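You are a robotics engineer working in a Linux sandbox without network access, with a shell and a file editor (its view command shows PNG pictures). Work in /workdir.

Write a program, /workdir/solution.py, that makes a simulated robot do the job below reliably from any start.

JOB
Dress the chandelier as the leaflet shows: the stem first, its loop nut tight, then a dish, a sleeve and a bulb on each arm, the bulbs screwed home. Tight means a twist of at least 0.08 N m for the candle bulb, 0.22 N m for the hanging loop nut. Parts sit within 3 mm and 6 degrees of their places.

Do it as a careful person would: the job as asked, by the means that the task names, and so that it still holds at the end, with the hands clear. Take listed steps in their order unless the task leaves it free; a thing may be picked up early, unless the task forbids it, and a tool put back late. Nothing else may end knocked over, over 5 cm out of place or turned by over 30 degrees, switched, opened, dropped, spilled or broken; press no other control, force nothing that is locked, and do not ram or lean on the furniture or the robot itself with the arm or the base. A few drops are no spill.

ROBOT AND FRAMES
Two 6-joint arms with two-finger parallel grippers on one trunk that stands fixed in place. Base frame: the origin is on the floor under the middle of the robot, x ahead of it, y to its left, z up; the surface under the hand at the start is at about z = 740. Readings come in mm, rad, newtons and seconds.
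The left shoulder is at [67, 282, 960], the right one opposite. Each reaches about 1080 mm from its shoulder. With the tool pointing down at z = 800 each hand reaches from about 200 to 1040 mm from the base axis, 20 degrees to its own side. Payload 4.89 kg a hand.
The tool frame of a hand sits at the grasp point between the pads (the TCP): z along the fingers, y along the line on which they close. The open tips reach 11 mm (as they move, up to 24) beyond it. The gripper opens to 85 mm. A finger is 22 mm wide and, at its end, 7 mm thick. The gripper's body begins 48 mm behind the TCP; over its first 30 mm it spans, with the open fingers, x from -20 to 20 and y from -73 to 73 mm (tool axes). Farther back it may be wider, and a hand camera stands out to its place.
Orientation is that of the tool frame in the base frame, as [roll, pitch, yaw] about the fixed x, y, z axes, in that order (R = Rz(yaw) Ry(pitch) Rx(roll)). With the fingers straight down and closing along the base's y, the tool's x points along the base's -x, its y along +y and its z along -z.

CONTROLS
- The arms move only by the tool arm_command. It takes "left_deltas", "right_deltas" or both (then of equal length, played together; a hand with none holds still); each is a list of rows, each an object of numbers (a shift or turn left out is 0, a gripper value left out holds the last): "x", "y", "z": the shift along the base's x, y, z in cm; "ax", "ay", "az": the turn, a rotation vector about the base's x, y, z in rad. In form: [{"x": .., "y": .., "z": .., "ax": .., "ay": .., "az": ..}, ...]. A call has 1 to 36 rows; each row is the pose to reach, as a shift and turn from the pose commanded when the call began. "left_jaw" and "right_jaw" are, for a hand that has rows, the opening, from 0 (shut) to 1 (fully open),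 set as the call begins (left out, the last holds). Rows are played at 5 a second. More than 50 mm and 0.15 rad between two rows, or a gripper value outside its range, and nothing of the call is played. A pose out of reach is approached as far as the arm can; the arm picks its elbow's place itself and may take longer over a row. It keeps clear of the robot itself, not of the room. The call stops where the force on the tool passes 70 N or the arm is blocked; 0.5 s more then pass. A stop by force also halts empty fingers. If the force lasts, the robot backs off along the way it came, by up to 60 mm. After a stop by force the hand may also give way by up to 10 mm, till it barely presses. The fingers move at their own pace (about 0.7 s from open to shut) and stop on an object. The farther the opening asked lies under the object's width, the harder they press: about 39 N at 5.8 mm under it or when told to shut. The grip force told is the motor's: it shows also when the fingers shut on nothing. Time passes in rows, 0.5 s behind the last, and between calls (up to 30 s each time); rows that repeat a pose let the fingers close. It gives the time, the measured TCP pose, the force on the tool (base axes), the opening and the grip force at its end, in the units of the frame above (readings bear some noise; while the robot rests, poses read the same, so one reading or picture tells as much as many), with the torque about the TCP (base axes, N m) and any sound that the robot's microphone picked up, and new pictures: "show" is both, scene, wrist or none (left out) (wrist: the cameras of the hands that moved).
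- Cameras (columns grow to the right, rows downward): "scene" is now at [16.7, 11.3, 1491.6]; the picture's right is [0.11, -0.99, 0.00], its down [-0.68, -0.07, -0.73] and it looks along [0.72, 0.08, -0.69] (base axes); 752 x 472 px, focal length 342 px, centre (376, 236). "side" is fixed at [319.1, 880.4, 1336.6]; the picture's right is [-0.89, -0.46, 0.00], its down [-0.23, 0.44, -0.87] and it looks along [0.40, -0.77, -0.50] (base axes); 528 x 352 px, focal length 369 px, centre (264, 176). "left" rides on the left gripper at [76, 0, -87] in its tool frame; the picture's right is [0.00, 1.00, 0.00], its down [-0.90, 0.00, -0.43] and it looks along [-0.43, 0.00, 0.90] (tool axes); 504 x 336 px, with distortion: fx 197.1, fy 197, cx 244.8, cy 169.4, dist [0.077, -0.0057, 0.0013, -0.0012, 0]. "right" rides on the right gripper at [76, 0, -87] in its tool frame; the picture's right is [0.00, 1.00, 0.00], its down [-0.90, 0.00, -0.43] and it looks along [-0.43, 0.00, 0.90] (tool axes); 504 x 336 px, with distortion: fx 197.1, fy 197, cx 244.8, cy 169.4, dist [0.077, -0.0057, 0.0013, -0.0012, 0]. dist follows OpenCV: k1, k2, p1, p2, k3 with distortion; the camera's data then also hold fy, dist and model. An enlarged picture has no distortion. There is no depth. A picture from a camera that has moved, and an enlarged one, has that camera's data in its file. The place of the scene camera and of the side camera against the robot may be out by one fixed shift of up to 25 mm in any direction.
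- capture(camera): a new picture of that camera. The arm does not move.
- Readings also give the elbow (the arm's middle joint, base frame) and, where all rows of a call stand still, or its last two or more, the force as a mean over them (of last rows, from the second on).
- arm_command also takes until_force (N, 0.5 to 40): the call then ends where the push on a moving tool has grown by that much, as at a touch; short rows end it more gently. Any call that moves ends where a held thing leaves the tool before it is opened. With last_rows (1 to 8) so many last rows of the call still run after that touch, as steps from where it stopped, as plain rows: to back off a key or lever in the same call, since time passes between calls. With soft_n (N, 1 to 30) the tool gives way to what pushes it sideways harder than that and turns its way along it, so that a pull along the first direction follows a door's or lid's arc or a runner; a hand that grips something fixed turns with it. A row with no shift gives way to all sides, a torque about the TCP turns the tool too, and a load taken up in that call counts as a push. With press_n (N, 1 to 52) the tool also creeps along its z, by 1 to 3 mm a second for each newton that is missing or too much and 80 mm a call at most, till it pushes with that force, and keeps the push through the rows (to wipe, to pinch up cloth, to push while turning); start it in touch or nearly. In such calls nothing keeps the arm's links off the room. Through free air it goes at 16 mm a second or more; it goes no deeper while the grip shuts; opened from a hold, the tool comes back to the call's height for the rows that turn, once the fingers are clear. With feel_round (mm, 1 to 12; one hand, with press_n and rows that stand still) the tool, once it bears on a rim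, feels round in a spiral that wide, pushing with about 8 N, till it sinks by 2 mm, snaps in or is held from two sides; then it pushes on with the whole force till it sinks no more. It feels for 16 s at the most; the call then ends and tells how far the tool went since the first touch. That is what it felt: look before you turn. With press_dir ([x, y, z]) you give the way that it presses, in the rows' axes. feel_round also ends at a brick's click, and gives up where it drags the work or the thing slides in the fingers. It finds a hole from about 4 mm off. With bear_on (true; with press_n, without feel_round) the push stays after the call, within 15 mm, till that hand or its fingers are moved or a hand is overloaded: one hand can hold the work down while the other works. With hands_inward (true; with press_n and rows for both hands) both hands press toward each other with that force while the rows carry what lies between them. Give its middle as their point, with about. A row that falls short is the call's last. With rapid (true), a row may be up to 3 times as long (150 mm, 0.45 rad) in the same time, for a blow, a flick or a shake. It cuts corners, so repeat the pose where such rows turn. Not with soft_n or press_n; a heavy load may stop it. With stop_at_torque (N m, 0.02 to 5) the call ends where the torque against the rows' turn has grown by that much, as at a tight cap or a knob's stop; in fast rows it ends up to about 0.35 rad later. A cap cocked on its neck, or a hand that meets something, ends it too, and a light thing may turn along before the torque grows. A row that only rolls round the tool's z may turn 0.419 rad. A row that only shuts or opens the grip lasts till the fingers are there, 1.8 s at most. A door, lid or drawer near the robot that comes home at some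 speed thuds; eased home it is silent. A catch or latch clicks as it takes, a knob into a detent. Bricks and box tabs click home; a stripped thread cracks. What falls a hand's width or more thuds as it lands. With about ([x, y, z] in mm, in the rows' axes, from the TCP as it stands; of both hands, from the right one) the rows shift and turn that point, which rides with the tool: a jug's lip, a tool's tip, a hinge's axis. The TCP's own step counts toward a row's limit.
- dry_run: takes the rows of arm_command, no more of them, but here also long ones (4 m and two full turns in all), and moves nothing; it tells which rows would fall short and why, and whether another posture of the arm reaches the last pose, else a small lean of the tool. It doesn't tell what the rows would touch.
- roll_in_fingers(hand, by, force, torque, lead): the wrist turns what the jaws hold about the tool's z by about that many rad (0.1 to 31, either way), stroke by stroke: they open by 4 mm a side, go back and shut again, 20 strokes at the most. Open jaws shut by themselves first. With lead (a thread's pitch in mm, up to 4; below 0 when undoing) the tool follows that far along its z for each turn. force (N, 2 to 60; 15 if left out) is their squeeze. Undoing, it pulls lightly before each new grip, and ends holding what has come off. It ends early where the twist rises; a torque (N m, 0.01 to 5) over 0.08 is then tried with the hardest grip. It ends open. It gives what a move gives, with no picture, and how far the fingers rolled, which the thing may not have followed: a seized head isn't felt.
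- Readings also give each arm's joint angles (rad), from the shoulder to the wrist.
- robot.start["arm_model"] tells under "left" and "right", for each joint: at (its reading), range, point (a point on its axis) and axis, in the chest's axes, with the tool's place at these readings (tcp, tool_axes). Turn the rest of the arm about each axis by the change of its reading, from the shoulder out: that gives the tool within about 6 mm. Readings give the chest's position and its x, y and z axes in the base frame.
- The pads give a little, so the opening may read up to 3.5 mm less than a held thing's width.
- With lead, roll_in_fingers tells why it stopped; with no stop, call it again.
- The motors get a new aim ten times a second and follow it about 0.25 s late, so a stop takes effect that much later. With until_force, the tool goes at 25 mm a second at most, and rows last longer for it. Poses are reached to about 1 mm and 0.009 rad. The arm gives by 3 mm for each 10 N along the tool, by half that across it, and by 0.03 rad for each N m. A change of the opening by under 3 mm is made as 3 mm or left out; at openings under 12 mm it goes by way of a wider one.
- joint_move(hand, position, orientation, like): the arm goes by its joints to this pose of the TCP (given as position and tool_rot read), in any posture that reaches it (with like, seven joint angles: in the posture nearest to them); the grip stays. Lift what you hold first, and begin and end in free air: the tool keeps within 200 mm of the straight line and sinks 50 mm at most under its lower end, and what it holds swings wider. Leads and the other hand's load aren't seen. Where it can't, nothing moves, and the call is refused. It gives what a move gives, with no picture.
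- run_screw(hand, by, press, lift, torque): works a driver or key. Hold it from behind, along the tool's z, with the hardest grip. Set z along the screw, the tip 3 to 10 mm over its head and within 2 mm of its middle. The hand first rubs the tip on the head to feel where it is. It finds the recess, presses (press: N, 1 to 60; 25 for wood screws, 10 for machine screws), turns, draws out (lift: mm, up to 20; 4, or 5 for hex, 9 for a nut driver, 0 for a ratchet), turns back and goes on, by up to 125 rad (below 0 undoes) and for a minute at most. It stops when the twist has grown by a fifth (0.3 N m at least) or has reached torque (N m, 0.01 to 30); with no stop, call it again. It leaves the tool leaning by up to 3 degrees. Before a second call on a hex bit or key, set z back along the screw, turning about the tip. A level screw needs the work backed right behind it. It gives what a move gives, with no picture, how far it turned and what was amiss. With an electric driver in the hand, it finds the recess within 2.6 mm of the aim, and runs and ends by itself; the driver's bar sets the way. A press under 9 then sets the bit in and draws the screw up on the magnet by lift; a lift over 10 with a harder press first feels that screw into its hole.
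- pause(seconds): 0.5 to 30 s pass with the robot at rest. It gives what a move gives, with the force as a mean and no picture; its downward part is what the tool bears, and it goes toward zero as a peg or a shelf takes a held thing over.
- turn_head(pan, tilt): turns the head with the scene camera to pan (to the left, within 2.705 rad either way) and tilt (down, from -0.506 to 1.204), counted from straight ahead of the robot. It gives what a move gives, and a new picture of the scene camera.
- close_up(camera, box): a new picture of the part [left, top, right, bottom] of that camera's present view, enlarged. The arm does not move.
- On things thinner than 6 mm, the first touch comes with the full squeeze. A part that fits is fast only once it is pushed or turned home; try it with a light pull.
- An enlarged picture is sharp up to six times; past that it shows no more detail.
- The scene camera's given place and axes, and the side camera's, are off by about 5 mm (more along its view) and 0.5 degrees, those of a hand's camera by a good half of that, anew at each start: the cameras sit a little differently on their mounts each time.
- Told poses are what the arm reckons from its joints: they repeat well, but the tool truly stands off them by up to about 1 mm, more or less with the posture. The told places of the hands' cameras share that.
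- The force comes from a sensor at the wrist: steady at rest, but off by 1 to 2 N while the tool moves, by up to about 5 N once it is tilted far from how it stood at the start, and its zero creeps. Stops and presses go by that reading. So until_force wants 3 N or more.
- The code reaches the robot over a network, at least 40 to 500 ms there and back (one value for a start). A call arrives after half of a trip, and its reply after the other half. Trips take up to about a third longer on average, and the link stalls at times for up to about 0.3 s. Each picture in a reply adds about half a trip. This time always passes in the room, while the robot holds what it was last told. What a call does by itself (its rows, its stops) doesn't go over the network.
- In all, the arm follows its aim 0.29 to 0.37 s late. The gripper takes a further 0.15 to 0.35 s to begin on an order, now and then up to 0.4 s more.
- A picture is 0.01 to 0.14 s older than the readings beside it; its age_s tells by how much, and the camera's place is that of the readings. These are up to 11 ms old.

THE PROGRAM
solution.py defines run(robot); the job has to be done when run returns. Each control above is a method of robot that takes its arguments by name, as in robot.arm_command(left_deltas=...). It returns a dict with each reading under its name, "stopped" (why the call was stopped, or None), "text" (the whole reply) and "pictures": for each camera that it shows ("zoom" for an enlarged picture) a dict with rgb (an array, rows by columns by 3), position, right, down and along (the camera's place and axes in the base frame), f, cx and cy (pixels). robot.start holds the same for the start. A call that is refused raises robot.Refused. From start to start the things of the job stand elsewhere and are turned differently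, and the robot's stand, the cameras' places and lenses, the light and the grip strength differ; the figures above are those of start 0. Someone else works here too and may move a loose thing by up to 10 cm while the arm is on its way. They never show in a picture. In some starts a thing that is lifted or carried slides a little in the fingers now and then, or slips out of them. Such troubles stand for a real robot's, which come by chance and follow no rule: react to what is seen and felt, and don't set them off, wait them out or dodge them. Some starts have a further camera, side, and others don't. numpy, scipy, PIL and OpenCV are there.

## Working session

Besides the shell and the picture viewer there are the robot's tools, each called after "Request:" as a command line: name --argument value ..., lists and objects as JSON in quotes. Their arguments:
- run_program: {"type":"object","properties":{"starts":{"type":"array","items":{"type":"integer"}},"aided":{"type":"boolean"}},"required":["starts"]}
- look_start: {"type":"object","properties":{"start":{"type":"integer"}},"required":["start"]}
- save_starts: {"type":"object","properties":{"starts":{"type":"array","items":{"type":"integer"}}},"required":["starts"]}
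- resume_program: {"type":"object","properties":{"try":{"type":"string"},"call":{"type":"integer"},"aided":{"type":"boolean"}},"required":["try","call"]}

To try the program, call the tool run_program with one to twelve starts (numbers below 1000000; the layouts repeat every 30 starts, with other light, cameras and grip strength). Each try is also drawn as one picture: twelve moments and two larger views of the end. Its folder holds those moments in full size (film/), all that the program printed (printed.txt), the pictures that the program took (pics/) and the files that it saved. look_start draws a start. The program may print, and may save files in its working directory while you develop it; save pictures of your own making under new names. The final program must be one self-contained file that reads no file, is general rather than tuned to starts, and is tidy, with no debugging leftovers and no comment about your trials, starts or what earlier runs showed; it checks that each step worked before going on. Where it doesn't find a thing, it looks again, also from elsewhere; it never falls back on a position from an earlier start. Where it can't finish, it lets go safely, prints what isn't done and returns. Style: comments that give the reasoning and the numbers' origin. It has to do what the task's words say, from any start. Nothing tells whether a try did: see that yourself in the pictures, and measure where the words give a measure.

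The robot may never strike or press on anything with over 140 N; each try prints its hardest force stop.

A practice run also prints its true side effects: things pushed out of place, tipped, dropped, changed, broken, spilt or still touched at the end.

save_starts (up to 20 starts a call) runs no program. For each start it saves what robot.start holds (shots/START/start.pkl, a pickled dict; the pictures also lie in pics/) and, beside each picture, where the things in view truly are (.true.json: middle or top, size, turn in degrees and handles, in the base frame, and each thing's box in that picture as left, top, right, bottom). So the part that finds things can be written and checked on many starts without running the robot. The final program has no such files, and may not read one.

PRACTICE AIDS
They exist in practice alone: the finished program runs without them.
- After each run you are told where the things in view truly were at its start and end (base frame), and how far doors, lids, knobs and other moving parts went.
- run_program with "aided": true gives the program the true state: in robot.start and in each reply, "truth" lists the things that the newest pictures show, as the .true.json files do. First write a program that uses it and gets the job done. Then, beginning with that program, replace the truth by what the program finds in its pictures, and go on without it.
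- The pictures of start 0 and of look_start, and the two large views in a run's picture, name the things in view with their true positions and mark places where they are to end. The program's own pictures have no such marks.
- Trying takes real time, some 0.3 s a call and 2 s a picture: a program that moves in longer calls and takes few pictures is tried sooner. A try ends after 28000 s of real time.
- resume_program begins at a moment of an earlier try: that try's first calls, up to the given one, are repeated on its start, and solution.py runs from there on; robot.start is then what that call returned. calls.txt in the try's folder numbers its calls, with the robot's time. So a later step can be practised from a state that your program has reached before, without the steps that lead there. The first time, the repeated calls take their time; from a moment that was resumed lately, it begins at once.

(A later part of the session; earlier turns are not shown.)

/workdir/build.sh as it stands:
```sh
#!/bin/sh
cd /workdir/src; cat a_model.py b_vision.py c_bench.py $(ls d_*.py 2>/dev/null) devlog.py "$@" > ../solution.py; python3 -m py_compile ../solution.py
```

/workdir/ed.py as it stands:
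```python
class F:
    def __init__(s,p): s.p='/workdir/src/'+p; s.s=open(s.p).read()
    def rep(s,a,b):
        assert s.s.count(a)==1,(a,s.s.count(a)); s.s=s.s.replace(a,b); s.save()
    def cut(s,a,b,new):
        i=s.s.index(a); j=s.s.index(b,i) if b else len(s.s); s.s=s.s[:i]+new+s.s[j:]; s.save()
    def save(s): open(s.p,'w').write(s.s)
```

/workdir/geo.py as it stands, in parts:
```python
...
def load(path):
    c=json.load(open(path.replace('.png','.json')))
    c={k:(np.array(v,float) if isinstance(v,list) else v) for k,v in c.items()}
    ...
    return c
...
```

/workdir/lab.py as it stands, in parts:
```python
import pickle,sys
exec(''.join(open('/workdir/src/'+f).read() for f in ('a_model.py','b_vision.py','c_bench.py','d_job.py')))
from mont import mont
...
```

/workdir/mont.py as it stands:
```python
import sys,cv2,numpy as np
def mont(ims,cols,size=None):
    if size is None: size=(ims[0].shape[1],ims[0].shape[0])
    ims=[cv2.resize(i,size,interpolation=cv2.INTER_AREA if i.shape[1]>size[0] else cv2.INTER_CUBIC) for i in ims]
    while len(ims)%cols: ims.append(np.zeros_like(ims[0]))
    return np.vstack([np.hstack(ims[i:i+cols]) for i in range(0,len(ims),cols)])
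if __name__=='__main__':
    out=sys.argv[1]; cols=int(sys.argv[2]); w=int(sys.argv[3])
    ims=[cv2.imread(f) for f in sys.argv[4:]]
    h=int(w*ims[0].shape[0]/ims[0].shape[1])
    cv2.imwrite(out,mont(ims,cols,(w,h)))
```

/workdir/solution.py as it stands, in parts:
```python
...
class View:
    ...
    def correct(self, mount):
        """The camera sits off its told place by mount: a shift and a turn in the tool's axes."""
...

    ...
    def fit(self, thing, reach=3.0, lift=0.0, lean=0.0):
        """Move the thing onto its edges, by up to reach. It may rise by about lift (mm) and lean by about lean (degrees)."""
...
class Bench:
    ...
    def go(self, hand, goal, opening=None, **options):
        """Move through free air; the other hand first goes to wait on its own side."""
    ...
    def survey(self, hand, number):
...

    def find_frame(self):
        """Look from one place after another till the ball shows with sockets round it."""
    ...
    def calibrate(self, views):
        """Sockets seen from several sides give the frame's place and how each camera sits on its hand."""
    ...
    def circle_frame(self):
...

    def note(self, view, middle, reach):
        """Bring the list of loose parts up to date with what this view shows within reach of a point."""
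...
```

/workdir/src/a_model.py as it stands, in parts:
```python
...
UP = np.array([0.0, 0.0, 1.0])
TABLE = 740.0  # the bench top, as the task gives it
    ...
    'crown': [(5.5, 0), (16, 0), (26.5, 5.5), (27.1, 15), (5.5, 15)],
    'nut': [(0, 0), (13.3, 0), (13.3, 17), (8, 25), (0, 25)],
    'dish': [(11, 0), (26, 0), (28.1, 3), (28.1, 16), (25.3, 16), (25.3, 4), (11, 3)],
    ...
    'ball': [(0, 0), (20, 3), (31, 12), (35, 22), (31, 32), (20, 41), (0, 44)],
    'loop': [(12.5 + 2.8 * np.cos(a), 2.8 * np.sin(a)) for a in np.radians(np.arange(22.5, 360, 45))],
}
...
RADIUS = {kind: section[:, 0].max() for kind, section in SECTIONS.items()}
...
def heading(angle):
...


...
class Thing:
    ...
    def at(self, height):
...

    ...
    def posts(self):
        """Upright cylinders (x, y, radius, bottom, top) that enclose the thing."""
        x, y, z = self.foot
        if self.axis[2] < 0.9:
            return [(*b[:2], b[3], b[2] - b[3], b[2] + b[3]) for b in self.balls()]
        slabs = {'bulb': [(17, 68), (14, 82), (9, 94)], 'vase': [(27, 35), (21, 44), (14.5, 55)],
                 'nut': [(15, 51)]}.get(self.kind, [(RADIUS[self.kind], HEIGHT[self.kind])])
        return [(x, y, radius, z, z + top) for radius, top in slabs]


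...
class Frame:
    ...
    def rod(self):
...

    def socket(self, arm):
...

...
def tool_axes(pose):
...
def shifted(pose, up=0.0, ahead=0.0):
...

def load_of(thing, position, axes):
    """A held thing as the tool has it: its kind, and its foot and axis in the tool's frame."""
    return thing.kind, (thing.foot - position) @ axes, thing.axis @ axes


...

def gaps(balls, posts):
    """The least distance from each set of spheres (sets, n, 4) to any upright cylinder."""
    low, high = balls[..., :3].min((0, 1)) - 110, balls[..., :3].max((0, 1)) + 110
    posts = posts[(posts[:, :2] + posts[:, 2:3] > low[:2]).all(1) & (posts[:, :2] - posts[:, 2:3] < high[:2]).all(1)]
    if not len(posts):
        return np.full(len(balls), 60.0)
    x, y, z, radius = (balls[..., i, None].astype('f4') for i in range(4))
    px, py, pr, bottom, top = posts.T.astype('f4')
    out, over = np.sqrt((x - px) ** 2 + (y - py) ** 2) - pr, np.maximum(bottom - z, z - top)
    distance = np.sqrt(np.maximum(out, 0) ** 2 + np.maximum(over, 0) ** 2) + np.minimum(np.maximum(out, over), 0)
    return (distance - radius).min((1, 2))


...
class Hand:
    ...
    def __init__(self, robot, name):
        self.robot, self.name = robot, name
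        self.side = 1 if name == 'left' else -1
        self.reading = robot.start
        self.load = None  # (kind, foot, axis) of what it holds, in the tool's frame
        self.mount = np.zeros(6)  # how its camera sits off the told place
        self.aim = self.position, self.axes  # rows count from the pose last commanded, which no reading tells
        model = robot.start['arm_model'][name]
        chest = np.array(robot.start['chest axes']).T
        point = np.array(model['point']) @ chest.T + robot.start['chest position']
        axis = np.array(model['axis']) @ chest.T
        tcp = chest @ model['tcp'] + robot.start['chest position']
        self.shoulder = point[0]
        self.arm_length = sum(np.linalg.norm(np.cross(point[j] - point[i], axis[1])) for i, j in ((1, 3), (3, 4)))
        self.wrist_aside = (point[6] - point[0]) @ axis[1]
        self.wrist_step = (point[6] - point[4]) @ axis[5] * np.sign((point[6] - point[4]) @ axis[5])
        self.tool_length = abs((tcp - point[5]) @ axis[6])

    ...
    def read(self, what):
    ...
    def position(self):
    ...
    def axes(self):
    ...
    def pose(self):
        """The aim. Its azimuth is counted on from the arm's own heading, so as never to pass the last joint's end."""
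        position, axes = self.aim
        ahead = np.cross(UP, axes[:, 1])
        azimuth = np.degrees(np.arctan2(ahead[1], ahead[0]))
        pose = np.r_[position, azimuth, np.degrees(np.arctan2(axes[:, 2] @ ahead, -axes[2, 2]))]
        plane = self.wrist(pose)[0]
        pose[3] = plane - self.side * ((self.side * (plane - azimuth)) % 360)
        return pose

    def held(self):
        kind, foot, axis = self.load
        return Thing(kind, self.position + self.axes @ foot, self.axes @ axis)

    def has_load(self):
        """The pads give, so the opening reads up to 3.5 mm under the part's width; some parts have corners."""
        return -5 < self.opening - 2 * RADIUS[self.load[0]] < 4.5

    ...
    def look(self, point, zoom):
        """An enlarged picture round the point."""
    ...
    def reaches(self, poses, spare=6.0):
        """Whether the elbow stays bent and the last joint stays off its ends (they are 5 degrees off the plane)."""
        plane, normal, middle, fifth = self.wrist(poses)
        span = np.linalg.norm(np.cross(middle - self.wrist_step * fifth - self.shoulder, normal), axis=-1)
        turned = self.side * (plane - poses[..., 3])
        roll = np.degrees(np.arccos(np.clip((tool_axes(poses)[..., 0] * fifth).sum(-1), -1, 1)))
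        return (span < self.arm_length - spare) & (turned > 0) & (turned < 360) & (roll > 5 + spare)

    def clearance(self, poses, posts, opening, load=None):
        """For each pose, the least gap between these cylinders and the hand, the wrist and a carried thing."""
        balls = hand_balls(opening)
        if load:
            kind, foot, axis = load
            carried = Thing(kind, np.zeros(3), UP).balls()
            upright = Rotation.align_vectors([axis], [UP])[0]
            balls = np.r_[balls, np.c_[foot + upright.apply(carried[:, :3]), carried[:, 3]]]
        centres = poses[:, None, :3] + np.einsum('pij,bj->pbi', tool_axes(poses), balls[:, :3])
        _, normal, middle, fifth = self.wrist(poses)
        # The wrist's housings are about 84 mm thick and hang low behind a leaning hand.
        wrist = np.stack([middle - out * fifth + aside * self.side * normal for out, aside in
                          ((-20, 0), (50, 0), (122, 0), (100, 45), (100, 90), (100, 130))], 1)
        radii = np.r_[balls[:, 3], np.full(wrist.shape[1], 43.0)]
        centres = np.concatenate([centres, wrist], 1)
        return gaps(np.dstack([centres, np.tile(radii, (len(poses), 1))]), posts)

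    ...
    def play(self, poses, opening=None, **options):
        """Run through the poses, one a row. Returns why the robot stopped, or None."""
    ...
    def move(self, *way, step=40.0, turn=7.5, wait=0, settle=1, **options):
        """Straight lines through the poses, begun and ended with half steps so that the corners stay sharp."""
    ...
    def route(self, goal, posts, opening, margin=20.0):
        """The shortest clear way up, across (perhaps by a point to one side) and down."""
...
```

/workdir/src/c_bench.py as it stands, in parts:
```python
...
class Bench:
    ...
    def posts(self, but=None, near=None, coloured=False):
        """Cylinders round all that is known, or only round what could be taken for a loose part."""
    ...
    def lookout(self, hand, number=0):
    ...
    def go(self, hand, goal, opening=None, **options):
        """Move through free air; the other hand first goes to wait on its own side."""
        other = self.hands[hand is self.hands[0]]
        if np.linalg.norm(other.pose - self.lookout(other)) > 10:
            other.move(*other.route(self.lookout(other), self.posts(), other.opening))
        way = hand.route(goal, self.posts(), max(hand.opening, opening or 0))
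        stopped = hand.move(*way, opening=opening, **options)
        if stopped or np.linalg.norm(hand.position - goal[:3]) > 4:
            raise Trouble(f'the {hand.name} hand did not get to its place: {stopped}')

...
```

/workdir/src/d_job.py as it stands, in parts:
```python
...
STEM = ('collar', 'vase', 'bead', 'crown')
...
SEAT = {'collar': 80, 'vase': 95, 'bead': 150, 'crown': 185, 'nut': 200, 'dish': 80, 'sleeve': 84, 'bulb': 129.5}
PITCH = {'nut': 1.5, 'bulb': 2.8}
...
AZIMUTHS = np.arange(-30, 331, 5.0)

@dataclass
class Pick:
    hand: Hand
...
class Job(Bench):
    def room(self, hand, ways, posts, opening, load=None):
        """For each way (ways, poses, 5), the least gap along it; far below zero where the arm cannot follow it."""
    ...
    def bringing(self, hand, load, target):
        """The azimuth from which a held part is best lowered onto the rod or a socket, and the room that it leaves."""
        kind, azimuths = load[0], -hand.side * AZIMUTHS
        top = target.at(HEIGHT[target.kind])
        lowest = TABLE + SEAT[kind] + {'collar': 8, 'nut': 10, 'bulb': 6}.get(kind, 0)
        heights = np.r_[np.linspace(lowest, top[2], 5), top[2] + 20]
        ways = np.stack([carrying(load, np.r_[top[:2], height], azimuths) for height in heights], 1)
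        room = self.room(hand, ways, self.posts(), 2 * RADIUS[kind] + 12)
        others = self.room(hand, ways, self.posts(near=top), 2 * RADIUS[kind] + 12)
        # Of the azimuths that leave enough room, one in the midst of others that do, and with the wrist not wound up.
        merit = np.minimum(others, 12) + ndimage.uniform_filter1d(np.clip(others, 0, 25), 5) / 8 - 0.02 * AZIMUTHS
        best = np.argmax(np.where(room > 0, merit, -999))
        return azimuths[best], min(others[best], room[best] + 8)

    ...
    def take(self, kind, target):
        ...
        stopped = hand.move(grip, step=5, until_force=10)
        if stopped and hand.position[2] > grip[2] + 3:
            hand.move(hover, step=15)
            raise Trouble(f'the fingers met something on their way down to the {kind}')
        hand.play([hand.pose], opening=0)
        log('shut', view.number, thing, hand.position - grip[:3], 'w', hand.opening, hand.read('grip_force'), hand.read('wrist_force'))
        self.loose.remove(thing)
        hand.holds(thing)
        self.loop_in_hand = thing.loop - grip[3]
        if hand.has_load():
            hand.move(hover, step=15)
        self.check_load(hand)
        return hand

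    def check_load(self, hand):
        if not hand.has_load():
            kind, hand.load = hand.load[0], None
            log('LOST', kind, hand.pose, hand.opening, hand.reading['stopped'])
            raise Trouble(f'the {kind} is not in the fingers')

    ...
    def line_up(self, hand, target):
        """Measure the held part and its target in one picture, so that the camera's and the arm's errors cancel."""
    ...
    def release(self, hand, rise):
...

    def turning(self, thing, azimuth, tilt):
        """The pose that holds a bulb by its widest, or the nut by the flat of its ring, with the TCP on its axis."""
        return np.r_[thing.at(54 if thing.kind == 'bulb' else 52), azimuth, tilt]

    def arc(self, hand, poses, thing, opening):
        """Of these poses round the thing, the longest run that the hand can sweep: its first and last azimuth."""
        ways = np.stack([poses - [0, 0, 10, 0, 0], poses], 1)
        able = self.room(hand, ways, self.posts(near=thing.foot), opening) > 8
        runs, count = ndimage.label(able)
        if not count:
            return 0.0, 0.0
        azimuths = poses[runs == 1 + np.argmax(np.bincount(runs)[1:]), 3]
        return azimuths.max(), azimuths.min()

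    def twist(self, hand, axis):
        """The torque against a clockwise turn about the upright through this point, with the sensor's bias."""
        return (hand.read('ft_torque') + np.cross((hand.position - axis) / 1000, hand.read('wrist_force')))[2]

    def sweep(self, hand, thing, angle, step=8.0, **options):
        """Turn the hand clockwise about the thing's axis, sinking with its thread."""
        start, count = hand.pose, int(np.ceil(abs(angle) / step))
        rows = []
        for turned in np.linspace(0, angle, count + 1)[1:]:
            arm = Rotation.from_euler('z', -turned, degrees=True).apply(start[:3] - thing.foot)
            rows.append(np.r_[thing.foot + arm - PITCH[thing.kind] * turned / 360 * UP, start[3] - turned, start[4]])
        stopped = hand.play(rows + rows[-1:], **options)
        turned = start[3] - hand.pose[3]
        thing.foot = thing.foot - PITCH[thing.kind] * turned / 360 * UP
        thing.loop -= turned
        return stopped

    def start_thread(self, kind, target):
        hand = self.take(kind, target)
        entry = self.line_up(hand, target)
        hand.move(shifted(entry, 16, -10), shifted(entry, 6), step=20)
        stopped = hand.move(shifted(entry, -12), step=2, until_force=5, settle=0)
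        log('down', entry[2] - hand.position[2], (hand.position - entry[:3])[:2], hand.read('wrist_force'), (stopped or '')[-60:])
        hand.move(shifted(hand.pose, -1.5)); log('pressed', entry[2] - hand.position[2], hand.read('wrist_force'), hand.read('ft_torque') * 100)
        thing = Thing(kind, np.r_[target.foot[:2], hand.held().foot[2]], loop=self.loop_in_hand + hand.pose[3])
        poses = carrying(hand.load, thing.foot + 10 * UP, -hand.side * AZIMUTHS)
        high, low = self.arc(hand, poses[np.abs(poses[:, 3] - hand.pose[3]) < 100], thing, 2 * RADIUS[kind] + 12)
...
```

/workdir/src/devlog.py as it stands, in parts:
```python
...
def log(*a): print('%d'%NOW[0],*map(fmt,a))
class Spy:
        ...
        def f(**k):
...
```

View /workdir/runs/010_start1/film/11_402s.png

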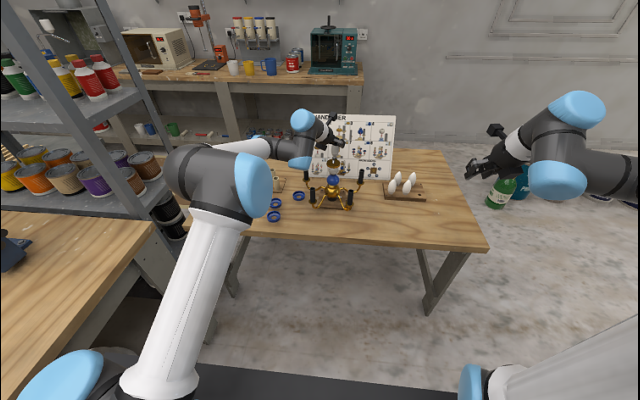

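```bash
cd /workdir; cat > src/dev4.py <<'E'
def run(robot):
    robot=Spy(robot); b=Job(robot)
    for h in b.hands: h.move(b.lookout(h))
    b.frame=Frame(np.r_[839.2,29.4,740.],0)
    b.fitted=[Thing(k,np.r_[839.2,29.4,740+SEAT[k]]) for k in STEM]+[Thing('nut',np.r_[839.2,29.4,953.3]),Thing('bulb',np.r_[964.2,29.3,876.7])]
    h=b.hands[0]
    goal=shifted(b.turning(b.fitted[-1],-30,50),35)
    way=h.route(goal,b.posts(),85); log(way)
    for k in range(2):
        h.move(*way,opening=58); log(h.position,h.pose,h.reading['text'])
        robot.pause(seconds=1); log(robot.last['left_position'])
        h.move(*h.route(b.lookout(h),b.posts(),85))
    log(h.reading['text'])
E
./build.sh dev4.py
```

```text
(no output)
```

Request:
run_program --starts '[1]' --aided true

```text
start 1: the program ran to its end; ended at 33 s after 8 calls; force stops 0; side effects: none; picture: runs/012_start1/film.png
truly, at the start (base frame, mm): blue drip dish middle [845.0, 181.0, 748.0], turned -102.0 degrees; candle sleeve middle [890.0, 419.0, 778.0], turned -90.0 degrees; blue drip dish middle [706.0, 264.0, 748.0], turned -108.0 degrees; candle sleeve middle [890.0, 355.0, 778.0], turned -90.0 degrees; blue drip dish middle [708.0, 383.0, 748.0], turned -117.0 degrees; candle sleeve middle [890.0, 291.0, 778.0], turned -90.0 degrees; blue drip dish middle [787.0, 277.0, 748.0], turned -86.0 degrees; candle sleeve middle [950.0, 387.0, 778.0], turned -90.0 degrees; blue drip dish middle [794.0, 407.0, 748.0], turned -103.0 degrees; candle sleeve middle [950.0, 323.0, 778.0], turned -90.0 degrees; brass collar middle [702.0, -156.0, 747.0], turned -73.0 degrees; blue pottery vase middle [730.0, -267.0, 767.0], turned -103.0 degrees; white china bead middle [821.0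, -241.0, 757.0], turned -89.0 degrees; brass crown middle [810.0, -127.0, 748.0], turned -56.0 degrees; candle bulb middle [890.0, -231.0, 791.0], turned -90.0 degrees; candle bulb middle [890.0, -295.0, 791.0], turned -90.0 degrees
truly, at the end (base frame, mm): blue drip dish middle [845.0, 181.0, 748.0], turned -102.0 degrees; candle sleeve middle [890.0, 419.0, 778.0], turned -90.0 degrees; blue drip dish middle [706.0, 264.0, 748.0], turned -108.0 degrees; candle sleeve middle [890.0, 355.0, 778.0], turned -90.0 degrees; blue drip dish middle [708.0, 383.0, 748.0], turned -117.0 degrees; candle sleeve middle [890.0, 291.0, 778.0], turned -90.0 degrees; blue drip dish middle [787.0, 277.0, 748.0], turned -86.0 degrees; candle sleeve middle [950.0, 387.0, 778.0], turned -90.0 degrees; blue drip dish middle [794.0, 407.0, 748.0], turned -103.0 degrees; candle sleeve middle [950.0, 323.0, 778.0], turned -90.0 degrees; brass collar middle [702.0, -156.0, 747.0], turned -73.0 degrees; blue pottery vase middle [730.0, -267.0, 767.0], turned -103.0 degrees; white china bead middle [821.0, -241.0, 757.0], turned -89.0 degrees; brass crown middle [810.0, -127.0, 748.0], turned -56.0 degrees; candle bulb middle [890.0, -231.0, 791.0], turned -90.0 degrees; candle bulb middle [890.0, -295.0, 791.0], turned -90.0 degrees
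ion: [964.1, 29.2, 965.4]
left_tool_rot: [-3.14, -0.875, -0.526]
left_wrist_force: [0.7, -0.8, 0.7]
left_ft_torque: [0.13, 0.06, 0.09]
left_gripper_width: 58.4
left_grip_force: 0.0
left_joint angles: [0.213, 1.004, 0.0, 0.941, 2.794, 1.335, 2.937]
left_elbow: [408.9, 337.1, 1188.1]
right_position: [640.1, -399.8, 1059.8]
right_tool_rot: [-3.14, -0.525, 0.173]
right_wrist_force: [-0.3, 0.1, -1.4]
right_ft_torque: [0.0, -0.14, -0.03]
right_gripper_width: 85.1
right_grip_force: 0.0
right_joint angles: [-0.297, -0.012, 0.0, 2.007, 2.47, 1.34, 2.726]
right_elbow: [57.0, -412.0, 1385.1]
left joints allow a turn about the tool's z of: [5.934, 0.0]
chest position: [-0.0, 0.1, 959.9]
chest axes: [[1.0, 0.0, 0.0], [0.0, 1.0, 0.0], [0.0, 0.0, 1.0]]
head pan, tilt: [0.105, 0.742]
17 [964.10, 29.20, 965.70]
26 [963.9  29.6 965.9] [964.1  29.4 965.8 -29.9  50. ] t: 26.9
left_position: [963.9, 29.6, 965.9]
left_tool_rot: [-3.14, -0.873, -0.52]
left_wrist_force: [0.8, -1.2, 0.6]
left_ft_torque: [0.19, 0.04, 0.13]
left_gripper_width: 58.4
left_grip_force: 0.0
left_joint angles: [0.215, 1.002, 0.0, 0.941, 2.794, 1.339, 2.943]
left_elbow: [407.8, 337.1, 1188.8]
right_position: [640.1, -399.8, 1059.8]
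right_tool_rot: [-3.14, -0.525, 0.173]
right_wrist_force: [0.0, 0.3, -1.6]
right_ft_torque: [-0.01, -0.12, -0.04]
right_gripper_width: 85.1
right_grip_force: 0.1
right_joint angles: [-0.297, -0.012, 0.0, 2.007, 2.47, 1.339, 2.726]
right_elbow: [57.0, -412.0, 1385.1]
left joints allow a turn about the tool's z of: [5.934, 0.0]
chest position: [-0.0, 0.1, 959.9]
chest axes: [[1.0, 0.0, 0.0], [0.0, 1.0, 0.0], [0.0, 0.0, 1.0]]
head pan, tilt: [0.105, 0.742]
28 [963.90, 29.60, 966.20]
33 t: 33.0
left_position: [639.6, 399.9, 1060.0]
left_tool_rot: [3.14, -0.527, -0.171]
left_wrist_force: [0.6, -0.5, -0.2]
left_ft_torque: [0.13, -0.01, 0.04]
left_gripper_width: 58.4
left_grip_force: 0.0
left_joint angles: [-0.298, -0.014, 0.0, 2.011, 2.475, 1.34, 2.73]
left_elbow: [55.9, 411.9, 1385.0]
right_position: [640.1, -399.6, 1059.8]
right_tool_rot: [-3.14, -0.525, 0.173]
right_wrist_force: [-0.1, 0.6, -1.6]
right_ft_torque: [-0.06, -0.14, -0.07]
right_gripper_width: 85.1
right_grip_force: 0.1
right_joint angles: [-0.297, -0.012, 0.0, 2.007, 2.47, 1.339, 2.726]
right_elbow: [57.0, -412.0, 1385.1]
left joints allow a turn about the tool's z of: [5.76, -0.175]
chest position: [-0.0, 0.1, 959.9]
chest axes: [[1.0, 0.0001, 0.0], [-0.0001, 1.0, 0.0], [0.0, 0.0, 1.0]]
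head pan, tilt: [0.105, 0.742]
```

```bash
cd /workdir; cat > e1.py <<'E'
from ed import F
a=F('a_model.py')
a.rep("""    'nut': [(0, 0), (13.3, 0), (13.3, 17), (8, 25), (0, 25)],""","""    'nut': [(0, 0), (13.8, 0), (13.8, 17), (8, 25), (0, 25)],""")
a.rep("""    'loop': [(12.5 + 2.8 * np.cos(a), 2.8 * np.sin(a)) for a in np.radians(np.arange(22.5, 360, 45))],""","""    'loop': [(12.6, -3.3), (16.4, 0), (12.6, 3.3), (9.2, 0)],""")
a.rep("""'nut': [(15, 51)]}""","""'nut': [(16, 51)]}""")
a.cut("def load_of(","def gaps(",'''def azimuth_of(axes):
    return np.degrees(np.arctan2(-axes[0, 1], axes[1, 1])) + 180


def load_of(thing, position, axes):
    """A held thing in the tool's frame."""
    return Thing(thing.kind, (thing.foot - position) @ axes, thing.axis @ axes, thing.loop - azimuth_of(axes))


def carrying(load, foot, azimuths):
    """For each azimuth, the pose in which the held thing stands upright with its foot there."""
    poses = np.zeros((np.size(azimuths), 5))
    poses[:, 3], poses[:, 4] = azimuths, np.degrees(np.arctan2(load.axis[0], -load.axis[2]))
    poses[:, :3] = foot - tool_axes(poses) @ load.foot
    return poses


''')
a.rep("""        self.load = None  # (kind, foot, axis) of what it holds, in the tool's frame""","""        self.load = None  # what it holds, in the tool's frame""")
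a.rep("""        ahead = np.cross(UP, axes[:, 1])
        azimuth = np.degrees(np.arctan2(ahead[1], ahead[0]))
        pose = np.r_[position, azimuth, np.degrees(np.arctan2(axes[:, 2] @ ahead, -axes[2, 2]))]
""","""        azimuth = azimuth_of(axes)
        pose = np.r_[position, azimuth, np.degrees(np.arctan2(axes[:, 2] @ heading(azimuth), -axes[2, 2]))]
""")
a.rep("""        kind, foot, axis = self.load
        return Thing(kind, self.position + self.axes @ foot, self.axes @ axis)
""","""        load, axes = self.load, self.axes
        return Thing(load.kind, self.position + axes @ load.foot, axes @ load.axis, load.loop + azimuth_of(axes))
""")
a.rep("RADIUS[self.load[0]]","RADIUS[self.load.kind]")
a.rep("""            kind, foot, axis = load
            carried = Thing(kind, np.zeros(3), UP).balls()
            upright = Rotation.align_vectors([axis], [UP])[0]
            balls = np.r_[balls, np.c_[foot + upright.apply(carried[:, :3]), carried[:, 3]]]
""","""            carried = Thing(load.kind, np.zeros(3)).balls()
            upright = Rotation.align_vectors([load.axis], [UP])[0]
            balls = np.r_[balls, np.c_[load.foot + upright.apply(carried[:, :3]), carried[:, 3]]]
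""")
a.rep("(roll > 5 + spare)","(roll > 8 + spare)")
d=F('d_job.py')
d.s=d.s.replace("hand.load[0]","hand.load.kind").replace("load[0]","load.kind"); d.save()
d.rep("        self.loop_in_hand = thing.loop - grip[3]\n","")
c=F('c_bench.py')
c.rep("""        if stopped or np.linalg.norm(hand.position - goal[:3]) > 4:
""","""        if not stopped and 4 < np.linalg.norm(hand.position - goal[:3]) < 40:
            log('SHORT', goal, way, hand.reading['text'])
            stopped = hand.move(goal, step=15)
        if stopped or np.linalg.norm(hand.position - goal[:3]) > 4:
            log('SHORT', goal, way, hand.reading['text'])
""")
E
python3 e1.py; cat > s1.py <<'E'
from lab import *
for az in (0,30,-100,200): print(azimuth_of(tool_axes([0,0,0,az,35])))
E
python3 s1.py
```

```text
0.0
30.0
260.0
200.0
```

```bash
cd /workdir; cat > e1.py <<'E'
from ed import F
a=F('a_model.py')
a.rep("np.arctan2(-axes[0, 1], axes[1, 1])) + 180","np.arctan2(axes[0, 1], -axes[1, 1]))")
d=F('d_job.py')
d.rep("""        best = np.argmax(np.where(room > 0, merit, -999))
""","""        if kind in PITCH:  # a thread is started by a clockwise turn, which wants room as well
            merit += 0.02 * AZIMUTHS + 0.3 * np.minimum(clockwise_run(np.minimum(others, room + 8) > 8, hand.side), 14)
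        best = np.argmax(np.where(room > 0, merit, -999))
""")
d.rep("""@dataclass
class Pick:""",'''def clockwise_run(able, side):
    """For each of a hand's azimuths, how many able ones follow it in a clockwise turn."""
    run = np.zeros(len(able))
    for index in range(len(able))[::-side][1:]:
        run[index] = able[index] * able[index + side] * (run[index + side] + 1)
    return run


@dataclass
class Pick:''')
d.cut("    def turning(self",None,'''    def turning(self, thing, azimuth, tilt):
        """The pose that holds a bulb by its widest, or the nut by its body, with the TCP on its axis."""
        return np.r_[thing.at(54 if thing.kind == 'bulb' else 28), azimuth, tilt]

    def arc(self, hand, poses, thing, opening):
        """Of these poses round the thing, the longest run that the hand can sweep: its first and last azimuth."""
        ways = np.stack([poses - [0, 0, thing.foot[2] - TABLE - SEAT[thing.kind], 0, 0], poses], 1)
        able = self.room(hand, ways, self.posts(near=thing.foot), opening) > 8
        runs, count = ndimage.label(able)
        if not count:
            return 0.0, 0.0
        azimuths = poses[runs == 1 + np.argmax(np.bincount(runs)[1:]), 3]
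        return azimuths.max(), azimuths.min()

    def twist(self, hand, axis):
        """The torque against a clockwise turn about the upright through this point, with the sensor's bias."""
        return (hand.read('ft_torque') + np.cross((hand.position - axis) / 1000, hand.read('wrist_force')))[2]

    def sweep(self, hand, thing, angle, step=8.0, **options):
        """Turn the hand clockwise about the thing's axis, sinking with its thread."""
        start, count = hand.pose, int(np.ceil(abs(angle) / step))
        rows = []
        for turned in np.linspace(0, angle, count + 1)[1:]:
            arm = Rotation.from_euler('z', -turned, degrees=True).apply(start[:3] - thing.foot)
            rows.append(np.r_[thing.foot + arm - PITCH[thing.kind] * turned / 360 * UP, start[3] - turned, start[4]])
        stopped = hand.play(rows + rows[-1:] * 2, **options)
        turned = start[3] - hand.pose[3]
        thing.foot = thing.foot - PITCH[thing.kind] * turned / 360 * UP
        thing.foot[2] = max(thing.foot[2], TABLE + SEAT[thing.kind])
        thing.loop -= turned
        return stopped

    def start_thread(self, kind, target):
        hand = self.take(kind, target)
        entry = self.line_up(hand, target)
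        hand.move(shifted(entry, 16, -10), shifted(entry, 6), step=20)
        stopped = hand.move(shifted(entry, -12), step=2, until_force=5, settle=0)
        log('down', entry[2] - hand.position[2], (hand.position - entry[:3])[:2], hand.read('wrist_force'), (stopped or '')[-60:])
        hand.move(shifted(hand.pose, -1.5), settle=2); log('pressed', entry[2] - hand.position[2], hand.read('wrist_force'), hand.read('ft_torque') * 100)
        thing = replace(hand.held(), axis=UP.copy())
        poses = carrying(hand.load, thing.foot, -hand.side * AZIMUTHS)
        high, low = self.arc(hand, poses[np.abs(poses[:, 3] - hand.pose[3]) < 100], thing, 2 * RADIUS[kind] + 12)
        stopped = self.sweep(hand, thing, hand.pose[3] - low, 5)
        log('first', high, low, hand.pose, entry[2] - hand.position[2], hand.read('wrist_force'), hand.read('ft_torque') * 100, stopped)
        thing.foot[:2] = target.foot[:2]
        self.release(hand, 50)
        view = hand.look(thing.at(40), 3)
        seen = view.fit(thing, 5, lift=5)
        log('after', view.number, seen.foot - thing.foot, seen.score, thing)
        self.fitted.append(thing)
        return thing

    def screw(self, thing):
        opening = 46
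        options = []
        for hand, tilt in itertools.product(self.hands, (0, 10, 20, 30, 35, 40, 45, 50)):
            poses = np.array([self.turning(thing, azimuth, tilt) for azimuth in -hand.side * AZIMUTHS])
            options.append((*self.arc(hand, poses, thing, opening), tilt, hand))
        high, low, tilt, hand = max(options, key=lambda option: option[0] - option[1] - option[2] / 5)
        log('arc', hand.name, high, low, tilt)
        self.go(hand, shifted(self.turning(thing, high, max(tilt, 20)), 45), opening + 10)
        view = hand.look(thing.at(40), 2.5)
        seen = view.fit(thing, 4, lift=3)
        log('look', view.number, seen.foot - thing.foot, seen.score, hand.pose)
        hand.move(self.turning(thing, high, tilt), step=15)
        total = 0
        for stroke in range(25):
            first = high
            if thing.kind == 'nut':
                first -= (high - thing.loop - 30) % 180 * ((high - thing.loop + 30) % 180 > 60)
            hand.move(self.turning(thing, first, tilt), turn=23 if tilt == 0 else 8, opening=opening, settle=3)
            zero = self.twist(hand, thing.foot); f0 = hand.read('wrist_force')
            hand.play([hand.pose], opening=0)
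            f1, t1 = hand.read('wrist_force') - f0, self.twist(hand, thing.foot) - zero
            stopped = self.sweep(hand, thing, first - low, 12 if tilt == 0 else 6, stop_at_torque=0.05 if tilt == 0 else 0.1)
            total += first - hand.pose[3]
            log('stroke', stroke, 'w', hand.opening, f1, 100 * t1, 'az', first, hand.pose[3], round(total), 'z', thing.foot[2], hand.read('wrist_force') - f0, 100 * (self.twist(hand, thing.foot) - zero), (stopped or '')[:70])
            if stopped:
                curve = []
                for _ in range(25):
                    if hand.pose[3] < low - 3: break
                    self.sweep(hand, thing, 2)
                    curve.append(round(100 * (self.twist(hand, thing.foot) - zero)))
                    if curve[-1] > (20 if thing.kind == 'bulb' else 40) or len(curve) > 3 and max(curve[-3:]) < 5: break
                log('curve', curve)
            held = self.twist(hand, thing.foot)
            hand.play([hand.pose] * 3, opening=opening)
            if stopped:
                log('released', 100 * (held - self.twist(hand, thing.foot)))
                if held - self.twist(hand, thing.foot) > (0.12 if thing.kind == 'bulb' else 0.25): break
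        hand.move(self.turning(thing, high, tilt), turn=23 if tilt == 0 else 8)
        hand.move(shifted(self.turning(thing, high, max(tilt, 20)), 45), step=15)
        view = hand.look(thing.at(40), 2.5)
        seen = view.fit(thing, 4, lift=3)
        log('look', view.number, seen.foot - thing.foot, seen.score, thing)
''')
E
python3 e1.py
cat >> src/devlog.py <<'E'
import base64
def _td(t): return None if t is None else dict(t.__dict__)
def checkpoint(b,tag):
    r=b.hands[0].robot
    start={k:v for k,v in r.start.items() if k not in ('pictures','truth')}
    start['pictures']={k:{**{q:p[q] for q in ('cx','cy','f')},'shape':p['rgb'].shape if 'rgb' in p else p['shape']} for k,p in r.start['pictures'].items()}
    s=dict(start=start,n=r.n,frame=b.frame.__dict__,loose=list(map(_td,b.loose)),fitted=list(map(_td,b.fitted)),racks=b.racks,hands=[dict(mount=h.mount,aim=h.aim,load=_td(h.load),reading={k:v for k,v in h.reading.items() if k not in('pictures','truth')}) for h in b.hands])
    pickle.dump(s,open('ck_%s.pkl'%tag,'wb')); log('CK',tag,r.n)
def restore(robot,text):
    s=pickle.loads(base64.b64decode(text)); robot=Spy(robot); robot.start=s['start']; robot.n=s['n']
    for p in robot.start['pictures'].values(): p['rgb']=np.zeros(p['shape'],'u1')
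    b=Job(robot); b.frame=Frame(**s['frame']); b.loose=[Thing(**t) for t in s['loose']]; b.fitted=[Thing(**t) for t in s['fitted']]; b.racks=s['racks']
    for h,d in zip(b.hands,s['hands']): h.mount,h.aim,h.reading=d['mount'],d['aim'],d['reading']; h.load=d['load'] and Thing(**d['load'])
    return b
E
cat > resume.sh <<'E'
#!/bin/sh
# resume.sh RUN TAG script.py : builds solution.py with the checkpoint as CK
cd /workdir; python3 -c "
import base64,pickle
d=open('runs/$1/ck_$2.pkl','rb').read(); print('call',pickle.loads(d)['n']); open('src/ck.py','w').write('CK=%r\n'%base64.b64encode(d))"
./build.sh ck.py $3
E
chmod +x resume.sh
cat > src/dev3.py <<'E'
def run(robot):
    robot=Spy(robot); b=Job(robot)
    for h in b.hands: h.move(b.lookout(h))
    views=b.find_frame(); b.calibrate(b.circle_frame())
    for v,h in zip(views[:2],b.hands): v.correct(h.mount); b.note(v,v.eye,500)
    def attempt(f,*a):
        for i in range(2):
            try: return f(*a)
            except Trouble as e:
                log('TROUBLE',e)
                for h in b.hands:
                    if h.load: return None
                    h.move(shifted(h.pose,20),opening=70)
    checkpoint(b,'calib')
    for kind in STEM: attempt(b.put_on,kind,b.frame.rod())
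    checkpoint(b,'stem')
    t=attempt(b.start_thread,'nut',b.frame.rod())
    checkpoint(b,'nut0')
    if t: attempt(b.screw,t)
    checkpoint(b,'nut')
    for arm in (0,1):
        for kind in ('dish','sleeve'): attempt(b.put_on,kind,b.frame.socket(arm))
        t=attempt(b.start_thread,'bulb',b.frame.socket(arm))
        checkpoint(b,'bulb%d'%arm)
        if t: attempt(b.screw,t)
    h=b.hands[0]; b.survey(h,1)
E
./build.sh dev3.py; python3 t8.py 1 0 2>&1 | tail -3
```

```text
1 6s 
0 7s 
```

Request:
run_program --starts '[1,3,0,25]' --aided true

```text
start 1: the program crashed; ended at 67 s after 28 calls; force stops 0; side effects: ch collar is still touched; picture: runs/013_start1/film.png
truly, at the start (base frame, mm): blue drip dish middle [845.0, 181.0, 748.0], turned -102.0 degrees; candle sleeve middle [890.0, 419.0, 778.0], turned -90.0 degrees; blue drip dish middle [706.0, 264.0, 748.0], turned -108.0 degrees; candle sleeve middle [890.0, 355.0, 778.0], turned -90.0 degrees; blue drip dish middle [708.0, 383.0, 748.0], turned -117.0 degrees; candle sleeve middle [890.0, 291.0, 778.0], turned -90.0 degrees; blue drip dish middle [787.0, 277.0, 748.0], turned -86.0 degrees; candle sleeve middle [950.0, 387.0, 778.0], turned -90.0 degrees; blue drip dish middle [794.0, 407.0, 748.0], turned -103.0 degrees; candle sleeve middle [950.0, 323.0, 778.0], turned -90.0 degrees; brass collar middle [702.0, -156.0, 747.0], turned -73.0 degrees; blue pottery vase middle [730.0, -267.0, 767.0], turned -103.0 degrees; white china bead middle [821.0, -241.0, 757.0], turned -89.0 degrees; brass crown middle [810.0, -127.0, 748.0], turned -56.0 degrees; candle bulb middle [890.0, -231.0, 791.0], turned -90.0 degrees; candle bulb middle [890.0, -295.0, 791.0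], turned -90.0 degrees
truly, at the end (base frame, mm): blue drip dish middle [845.0, 181.0, 748.0], turned -102.0 degrees; candle sleeve middle [890.0, 419.0, 778.0], turned -90.0 degrees; blue drip dish middle [706.0, 264.0, 748.0], turned -108.0 degrees; candle sleeve middle [890.0, 355.0, 778.0], turned -90.0 degrees; blue drip dish middle [708.0, 383.0, 748.0], turned -117.0 degrees; candle sleeve middle [890.0, 291.0, 778.0], turned -90.0 degrees; blue drip dish middle [787.0, 277.0, 748.0], turned -86.0 degrees; candle sleeve middle [950.0, 387.0, 778.0], turned -90.0 degrees; blue drip dish middle [794.0, 407.0, 748.0], turned -103.0 degrees; candle sleeve middle [950.0, 323.0, 778.0], turned -90.0 degrees; brass collar middle [822.0, -19.0, 977.0], turned -28.0 degrees; blue pottery vase middle [730.0, -267.0, 767.0], turned -103.0 degrees; white china bead middle [821.0, -241.0, 757.0], turned -89.0 degrees; brass crown middle [810.0, -127.0, 748.0], turned -56.0 degrees; candle bulb middle [890.0, -231.0, 791.0], turned -90.0 degrees; candle bulb middle [890.0, -295.0, 791.0], turned -90.0 degrees
38 calib [839.4  29.5 740. ] -0.02 [[ 0.4  1.3  1.4  0.1 -0.2 -0. ], [ 5.8  0.9 -1.5 -0.2 -0.1 -0. ]] 28 rms 0.21
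38 CK calib 21
38 plan collar[ 697.8 -158.5  739.9] s0.57 right [25. 35.] [0. 0.] 11.70
61 shut 9 collar[ 701.2 -156.4  740. ] s0.62 [-0. -0.  0.] w 43.60 24.4 [-0.2  0.3 -1.3]
Traceback (most recent call last):
  File "solution.py", line 1120, in run
    for kind in STEM: attempt(b.put_on,kind,b.frame.rod())
                      ~~~~~~~^^^^^^^^^^^^^^^^^^^^^^^^^^^^^
  File "solution.py", line 1113, in attempt
    try: return f(*a)
                ~^^^^
  File "solution.py", line 952, in put_on
    entry = self.line_up(hand, target)
  File "solution.py", line 917, in line_up
    view = hand.look((guess.at(GRIP_HEIGHT[guess.kind]) + top) / 2, 2.2)
  File "solution.py", line 1089, in _look
    with open('views.pkl','ab') as f: pickle.dump(d,f)
                                      ~~~~~~~~~~~^^^^^
_pickle.PicklingError: Can't pickle <class '<run_path>.Thing'>: import of module '<run_path>' failed

start 3: the program crashed; ended at 67 s after 28 calls; force stops 0; side effects: ch collar is still touched; picture: runs/013_start3/film.png
truly, at the start (base frame, mm): blue drip dish middle [712.0, 220.0, 748.0], turned -90.0 degrees; candle sleeve middle [890.0, 419.0, 778.0], turned -90.0 degrees; blue drip dish middle [689.0, 321.0, 748.0], turned -107.0 degrees; candle sleeve middle [890.0, 355.0, 778.0], turned -90.0 degrees; blue drip dish middle [693.0, 405.0, 748.0], turned -80.0 degrees; candle sleeve middle [890.0, 291.0, 778.0], turned -90.0 degrees; blue drip dish middle [811.0, 235.0, 748.0], turned -101.0 degrees; candle sleeve middle [950.0, 387.0, 778.0], turned -90.0 degrees; blue drip dish middle [780.0, 372.0, 748.0], turned -64.0 degrees; candle sleeve middle [950.0, 323.0, 778.0], turned -90.0 degrees; brass collar middle [801.0, -168.0,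 747.0], turned -88.0 degrees; blue pottery vase middle [686.0, -273.0, 767.0], turned -112.0 degrees; white china bead middle [774.0, -254.0, 757.0], turned -88.0 degrees; brass crown middle [729.0, -90.0, 748.0], turned -64.0 degrees; candle bulb middle [890.0, -231.0, 791.0], turned -90.0 degrees; candle bulb middle [890.0, -295.0, 791.0], turned -90.0 degrees
truly, at the end (base frame, mm): blue drip dish middle [712.0, 220.0, 748.0], turned -90.0 degrees; candle sleeve middle [890.0, 419.0, 778.0], turned -90.0 degrees; blue drip dish middle [689.0, 321.0, 748.0], turned -107.0 degrees; candle sleeve middle [890.0, 355.0, 778.0], turned -90.0 degrees; blue drip dish middle [693.0, 405.0, 748.0], turned -80.0 degrees; candle sleeve middle [890.0, 291.0, 778.0], turned -90.0 degrees; blue drip dish middle [811.0, 235.0, 748.0], turned -101.0 degrees; candle sleeve middle [950.0, 387.0, 778.0], turned -90.0 degrees; blue drip dish middle [780.0, 372.0, 748.0], turned -64.0 degrees; candle sleeve middle [950.0, 323.0, 778.0], turned -90.0 degrees; brass collar middle [822.0, -19.0, 976.0], turned -53.0 degrees; blue pottery vase middle [686.0, -273.0, 767.0], turned -112.0 degrees; white china bead middle [774.0, -254.0, 757.0], turned -88.0 degrees; brass crown middle [729.0, -90.0, 748.0], turned -64.0 degrees; candle bulb middle [890.0, -231.0, 791.0], turned -90.0 degrees; candle bulb middle [890.0, -295.0, 791.0], turned -90.0 degrees
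39 calib [840.2  30.7 740. ] 0.09 [[ 1.2  1.  -1.1  0.   0.   0.1], [ 3.8  0.8 -5.2  0.1  0.  -0. ]] 29 rms 0.19
39 CK calib 21
39 plan collar[ 798.2 -167.4  739.9] s0.74 right [35. 35.] [0. 0.] 11.70
61 shut 9 collar[ 800.9 -166.8  740. ] s0.79 [0.1 0.3 0.1] w 44.00 33.1 [-1.6 -0.1  0.5]
Traceback (most recent call last):
  File "solution.py", line 1120, in run
    for kind in STEM: attempt(b.put_on,kind,b.frame.rod())
                      ~~~~~~~^^^^^^^^^^^^^^^^^^^^^^^^^^^^^
  File "solution.py", line 1113, in attempt
    try: return f(*a)
                ~^^^^
  File "solution.py", line 952, in put_on
    entry = self.line_up(hand, target)
  File "solution.py", line 917, in line_up
    view = hand.look((guess.at(GRIP_HEIGHT[guess.kind]) + top) / 2, 2.2)
  File "solution.py", line 1089, in _look
    with open('views.pkl','ab') as f: pickle.dump(d,f)
                                      ~~~~~~~~~~~^^^^^
_pickle.PicklingError: Can't pickle <class '<run_path>.Thing'>: import of module '<run_path>' failed

start 0: the program crashed; ended at 71 s after 28 calls; force stops 0; side effects: ch collar is still touched; picture: runs/013_start0/film.png
truly, at the start (base frame, mm): blue drip dish middle [787.0, 199.0, 748.0], turned -70.0 degrees; candle sleeve middle [840.0, 469.0, 778.0], turned -90.0 degrees; blue drip dish middle [668.0, 270.0, 748.0], turned -115.0 degrees; candle sleeve middle [840.0, 405.0, 778.0], turned -90.0 degrees; blue drip dish middle [653.0, 506.0, 748.0], turned -92.0 degrees; candle sleeve middle [840.0, 341.0, 778.0], turned -90.0 degrees; blue drip dish middle [760.0, 322.0, 748.0], turned -67.0 degrees; candle sleeve middle [900.0, 437.0, 778.0], turned -90.0 degrees; blue drip dish middle [658.0, 367.0, 748.0], turned -92.0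 degrees; candle sleeve middle [900.0, 373.0, 778.0], turned -90.0 degrees; brass collar middle [660.0, -113.0, 747.0], turned -93.0 degrees; blue pottery vase middle [676.0, -215.0, 767.0], turned -77.0 degrees; white china bead middle [687.0, -356.0, 757.0], turned -99.0 degrees; brass crown middle [761.0, -126.0, 748.0], turned -90.0 degrees; candle bulb middle [840.0, -181.0, 791.0], turned -90.0 degrees; candle bulb middle [840.0, -245.0, 791.0], turned -90.0 degrees
truly, at the end (base frame, mm): blue drip dish middle [787.0, 199.0, 748.0], turned -70.0 degrees; candle sleeve middle [840.0, 469.0, 778.0], turned -90.0 degrees; blue drip dish middle [668.0, 270.0, 748.0], turned -115.0 degrees; candle sleeve middle [840.0, 405.0, 778.0], turned -90.0 degrees; blue drip dish middle [653.0, 506.0, 748.0], turned -92.0 degrees; candle sleeve middle [840.0, 341.0, 778.0], turned -90.0 degrees; blue drip dish middle [760.0, 322.0, 748.0], turned -67.0 degrees; candle sleeve middle [900.0, 437.0, 778.0], turned -90.0 degrees; blue drip dish middle [658.0, 367.0, 748.0], turned -92.0 degrees; candle sleeve middle [900.0, 373.0, 778.0], turned -90.0 degrees; brass collar middle [772.0, 31.0, 977.0], turned -78.0 degrees; blue pottery vase middle [676.0, -215.0, 767.0], turned -77.0 degrees; white china bead middle [687.0, -356.0, 757.0], turned -99.0 degrees; brass crown middle [761.0, -126.0, 748.0], turned -90.0 degrees; candle bulb middle [840.0, -181.0, 791.0], turned -90.0 degrees; candle bulb middle [840.0, -245.0, 791.0], turned -90.0 degrees
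42 calib [790.2  80.1 740. ] -0.04 [[ 1.4 -0.5 -0.8  0.1 -0.  -0.1], [-1.   0.7  3.   0.1 -0.   0.3]] 28 rms 0.23
42 CK calib 21
42 plan collar[ 659.8 -114.   739.8] s0.83 right [55. 35.] [0. 0.] 11.70
64 shut 9 collar[ 660.6 -112.5  740. ] s0.84 [ 0.2 -0.6  0.3] w 42.50 38.1 [0.2 0.4 0.5]
Traceback (most recent call last):
  File "solution.py", line 1120, in run
    for kind in STEM: attempt(b.put_on,kind,b.frame.rod())
                      ~~~~~~~^^^^^^^^^^^^^^^^^^^^^^^^^^^^^
  File "solution.py", line 1113, in attempt
    try: return f(*a)
                ~^^^^
  File "solution.py", line 952, in put_on
    entry = self.line_up(hand, target)
  File "solution.py", line 917, in line_up
    view = hand.look((guess.at(GRIP_HEIGHT[guess.kind]) + top) / 2, 2.2)
  File "solution.py", line 1089, in _look
    with open('views.pkl','ab') as f: pickle.dump(d,f)
                                      ~~~~~~~~~~~^^^^^
_pickle.PicklingError: Can't pickle <class '<run_path>.Thing'>: import of module '<run_path>' failed

start 25: the program crashed; ended at 103 s after 37 calls; force stops 0; side effects: ch collar is still touched; picture: runs/013_start25/film.png
truly, at the start (base frame, mm): blue drip dish middle [724.0, 88.0, 748.0], turned -64.0 degrees; candle sleeve middle [840.0, 369.0, 778.0], turned -90.0 degrees; blue drip dish middle [645.0, 251.0, 748.0], turned -100.0 degrees; candle sleeve middle [840.0, 305.0, 778.0], turned -90.0 degrees; blue drip dish middle [720.0, 429.0, 748.0], turned -93.0 degrees; candle sleeve middle [840.0, 241.0, 778.0], turned -90.0 degrees; blue drip dish middle [755.0, 234.0, 748.0], turned -105.0 degrees; candle sleeve middle [900.0, 337.0, 778.0], turned -90.0 degrees; blue drip dish middle [749.0, 331.0, 748.0], turned -82.0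 degrees; candle sleeve middle [900.0, 273.0, 778.0], turned -90.0 degrees; brass collar middle [698.0, -166.0, 747.0], turned -60.0 degrees; blue pottery vase middle [677.0, -334.0, 767.0], turned -106.0 degrees; white china bead middle [624.0, -423.0, 757.0], turned -104.0 degrees; brass crown middle [827.0, -181.0, 748.0], turned -66.0 degrees; candle bulb middle [840.0, -281.0, 791.0], turned -90.0 degrees; candle bulb middle [840.0, -345.0, 791.0], turned -90.0 degrees
truly, at the end (base frame, mm): blue drip dish middle [724.0, 88.0, 748.0], turned -64.0 degrees; candle sleeve middle [840.0, 369.0, 778.0], turned -90.0 degrees; blue drip dish middle [645.0, 251.0, 748.0], turned -100.0 degrees; candle sleeve middle [840.0, 305.0, 778.0], turned -90.0 degrees; blue drip dish middle [720.0, 429.0, 748.0], turned -93.0 degrees; candle sleeve middle [840.0, 241.0, 778.0], turned -90.0 degrees; blue drip dish middle [755.0, 234.0, 748.0], turned -105.0 degrees; candle sleeve middle [900.0, 337.0, 778.0], turned -90.0 degrees; blue drip dish middle [749.0, 331.0, 748.0], turned -82.0 degrees; candle sleeve middle [900.0, 273.0, 778.0], turned -90.0 degrees; brass collar middle [771.0, -69.0, 977.0], turned -13.0 degrees; blue pottery vase middle [677.0, -334.0, 767.0], turned -106.0 degrees; white china bead middle [624.0, -423.0, 757.0], turned -104.0 degrees; brass crown middle [827.0, -181.0, 748.0], turned -66.0 degrees; candle bulb middle [840.0, -281.0, 791.0], turned -90.0 degrees; candle bulb middle [840.0, -345.0, 791.0], turned -90.0 degrees
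43 calib [789.5 -21.2 740. ] 0.17 [[ 0.1 -1.2 -2.3  0.  -0.   0. ], [-2.5 -2.5  1.1  0.1 -0.3  0. ]] 29 rms 0.41
43 CK calib 21
43 plan collar[ 696.8 -168.9  739.9] s0.54 right [25. 35.] [0. 0.] 11.70
68 shut 9 collar[ 698.  -166.5  740. ] s0.72 [-0.  -0.7  0.6] w 0.00 16.7 [-0.9 -1.4 -0.5]
68 LOST collar [ 692.8 -169.2  765.9   24.9   35.1] 0.00 None
68 TROUBLE the collar is not in the fingers
77 plan collar[ 624.3 -144.5  739.9] s0.63 right [30. 35.] [0. 0.] 11.70
95 shut 11 collar[ 626.7 -142.   740. ] s0.74 [ 0.5  0.  -0.1] w 43.70 21.2 [-1.  -1.  -0.6]
Traceback (most recent call last):
  File "solution.py", line 1120, in run
    for kind in STEM: attempt(b.put_on,kind,b.frame.rod())
                      ~~~~~~~^^^^^^^^^^^^^^^^^^^^^^^^^^^^^
  File "solution.py", line 1113, in attempt
    try: return f(*a)
                ~^^^^
  File "solution.py", line 952, in put_on
    entry = self.line_up(hand, target)
  File "solution.py", line 917, in line_up
    view = hand.look((guess.at(GRIP_HEIGHT[guess.kind]) + top) / 2, 2.2)
  File "solution.py", line 1089, in _look
    with open('views.pkl','ab') as f: pickle.dump(d,f)
                                      ~~~~~~~~~~~^^^^^
_pickle.PicklingError: Can't pickle <class '<run_path>.Thing'>: import of module '<run_path>' failed
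```

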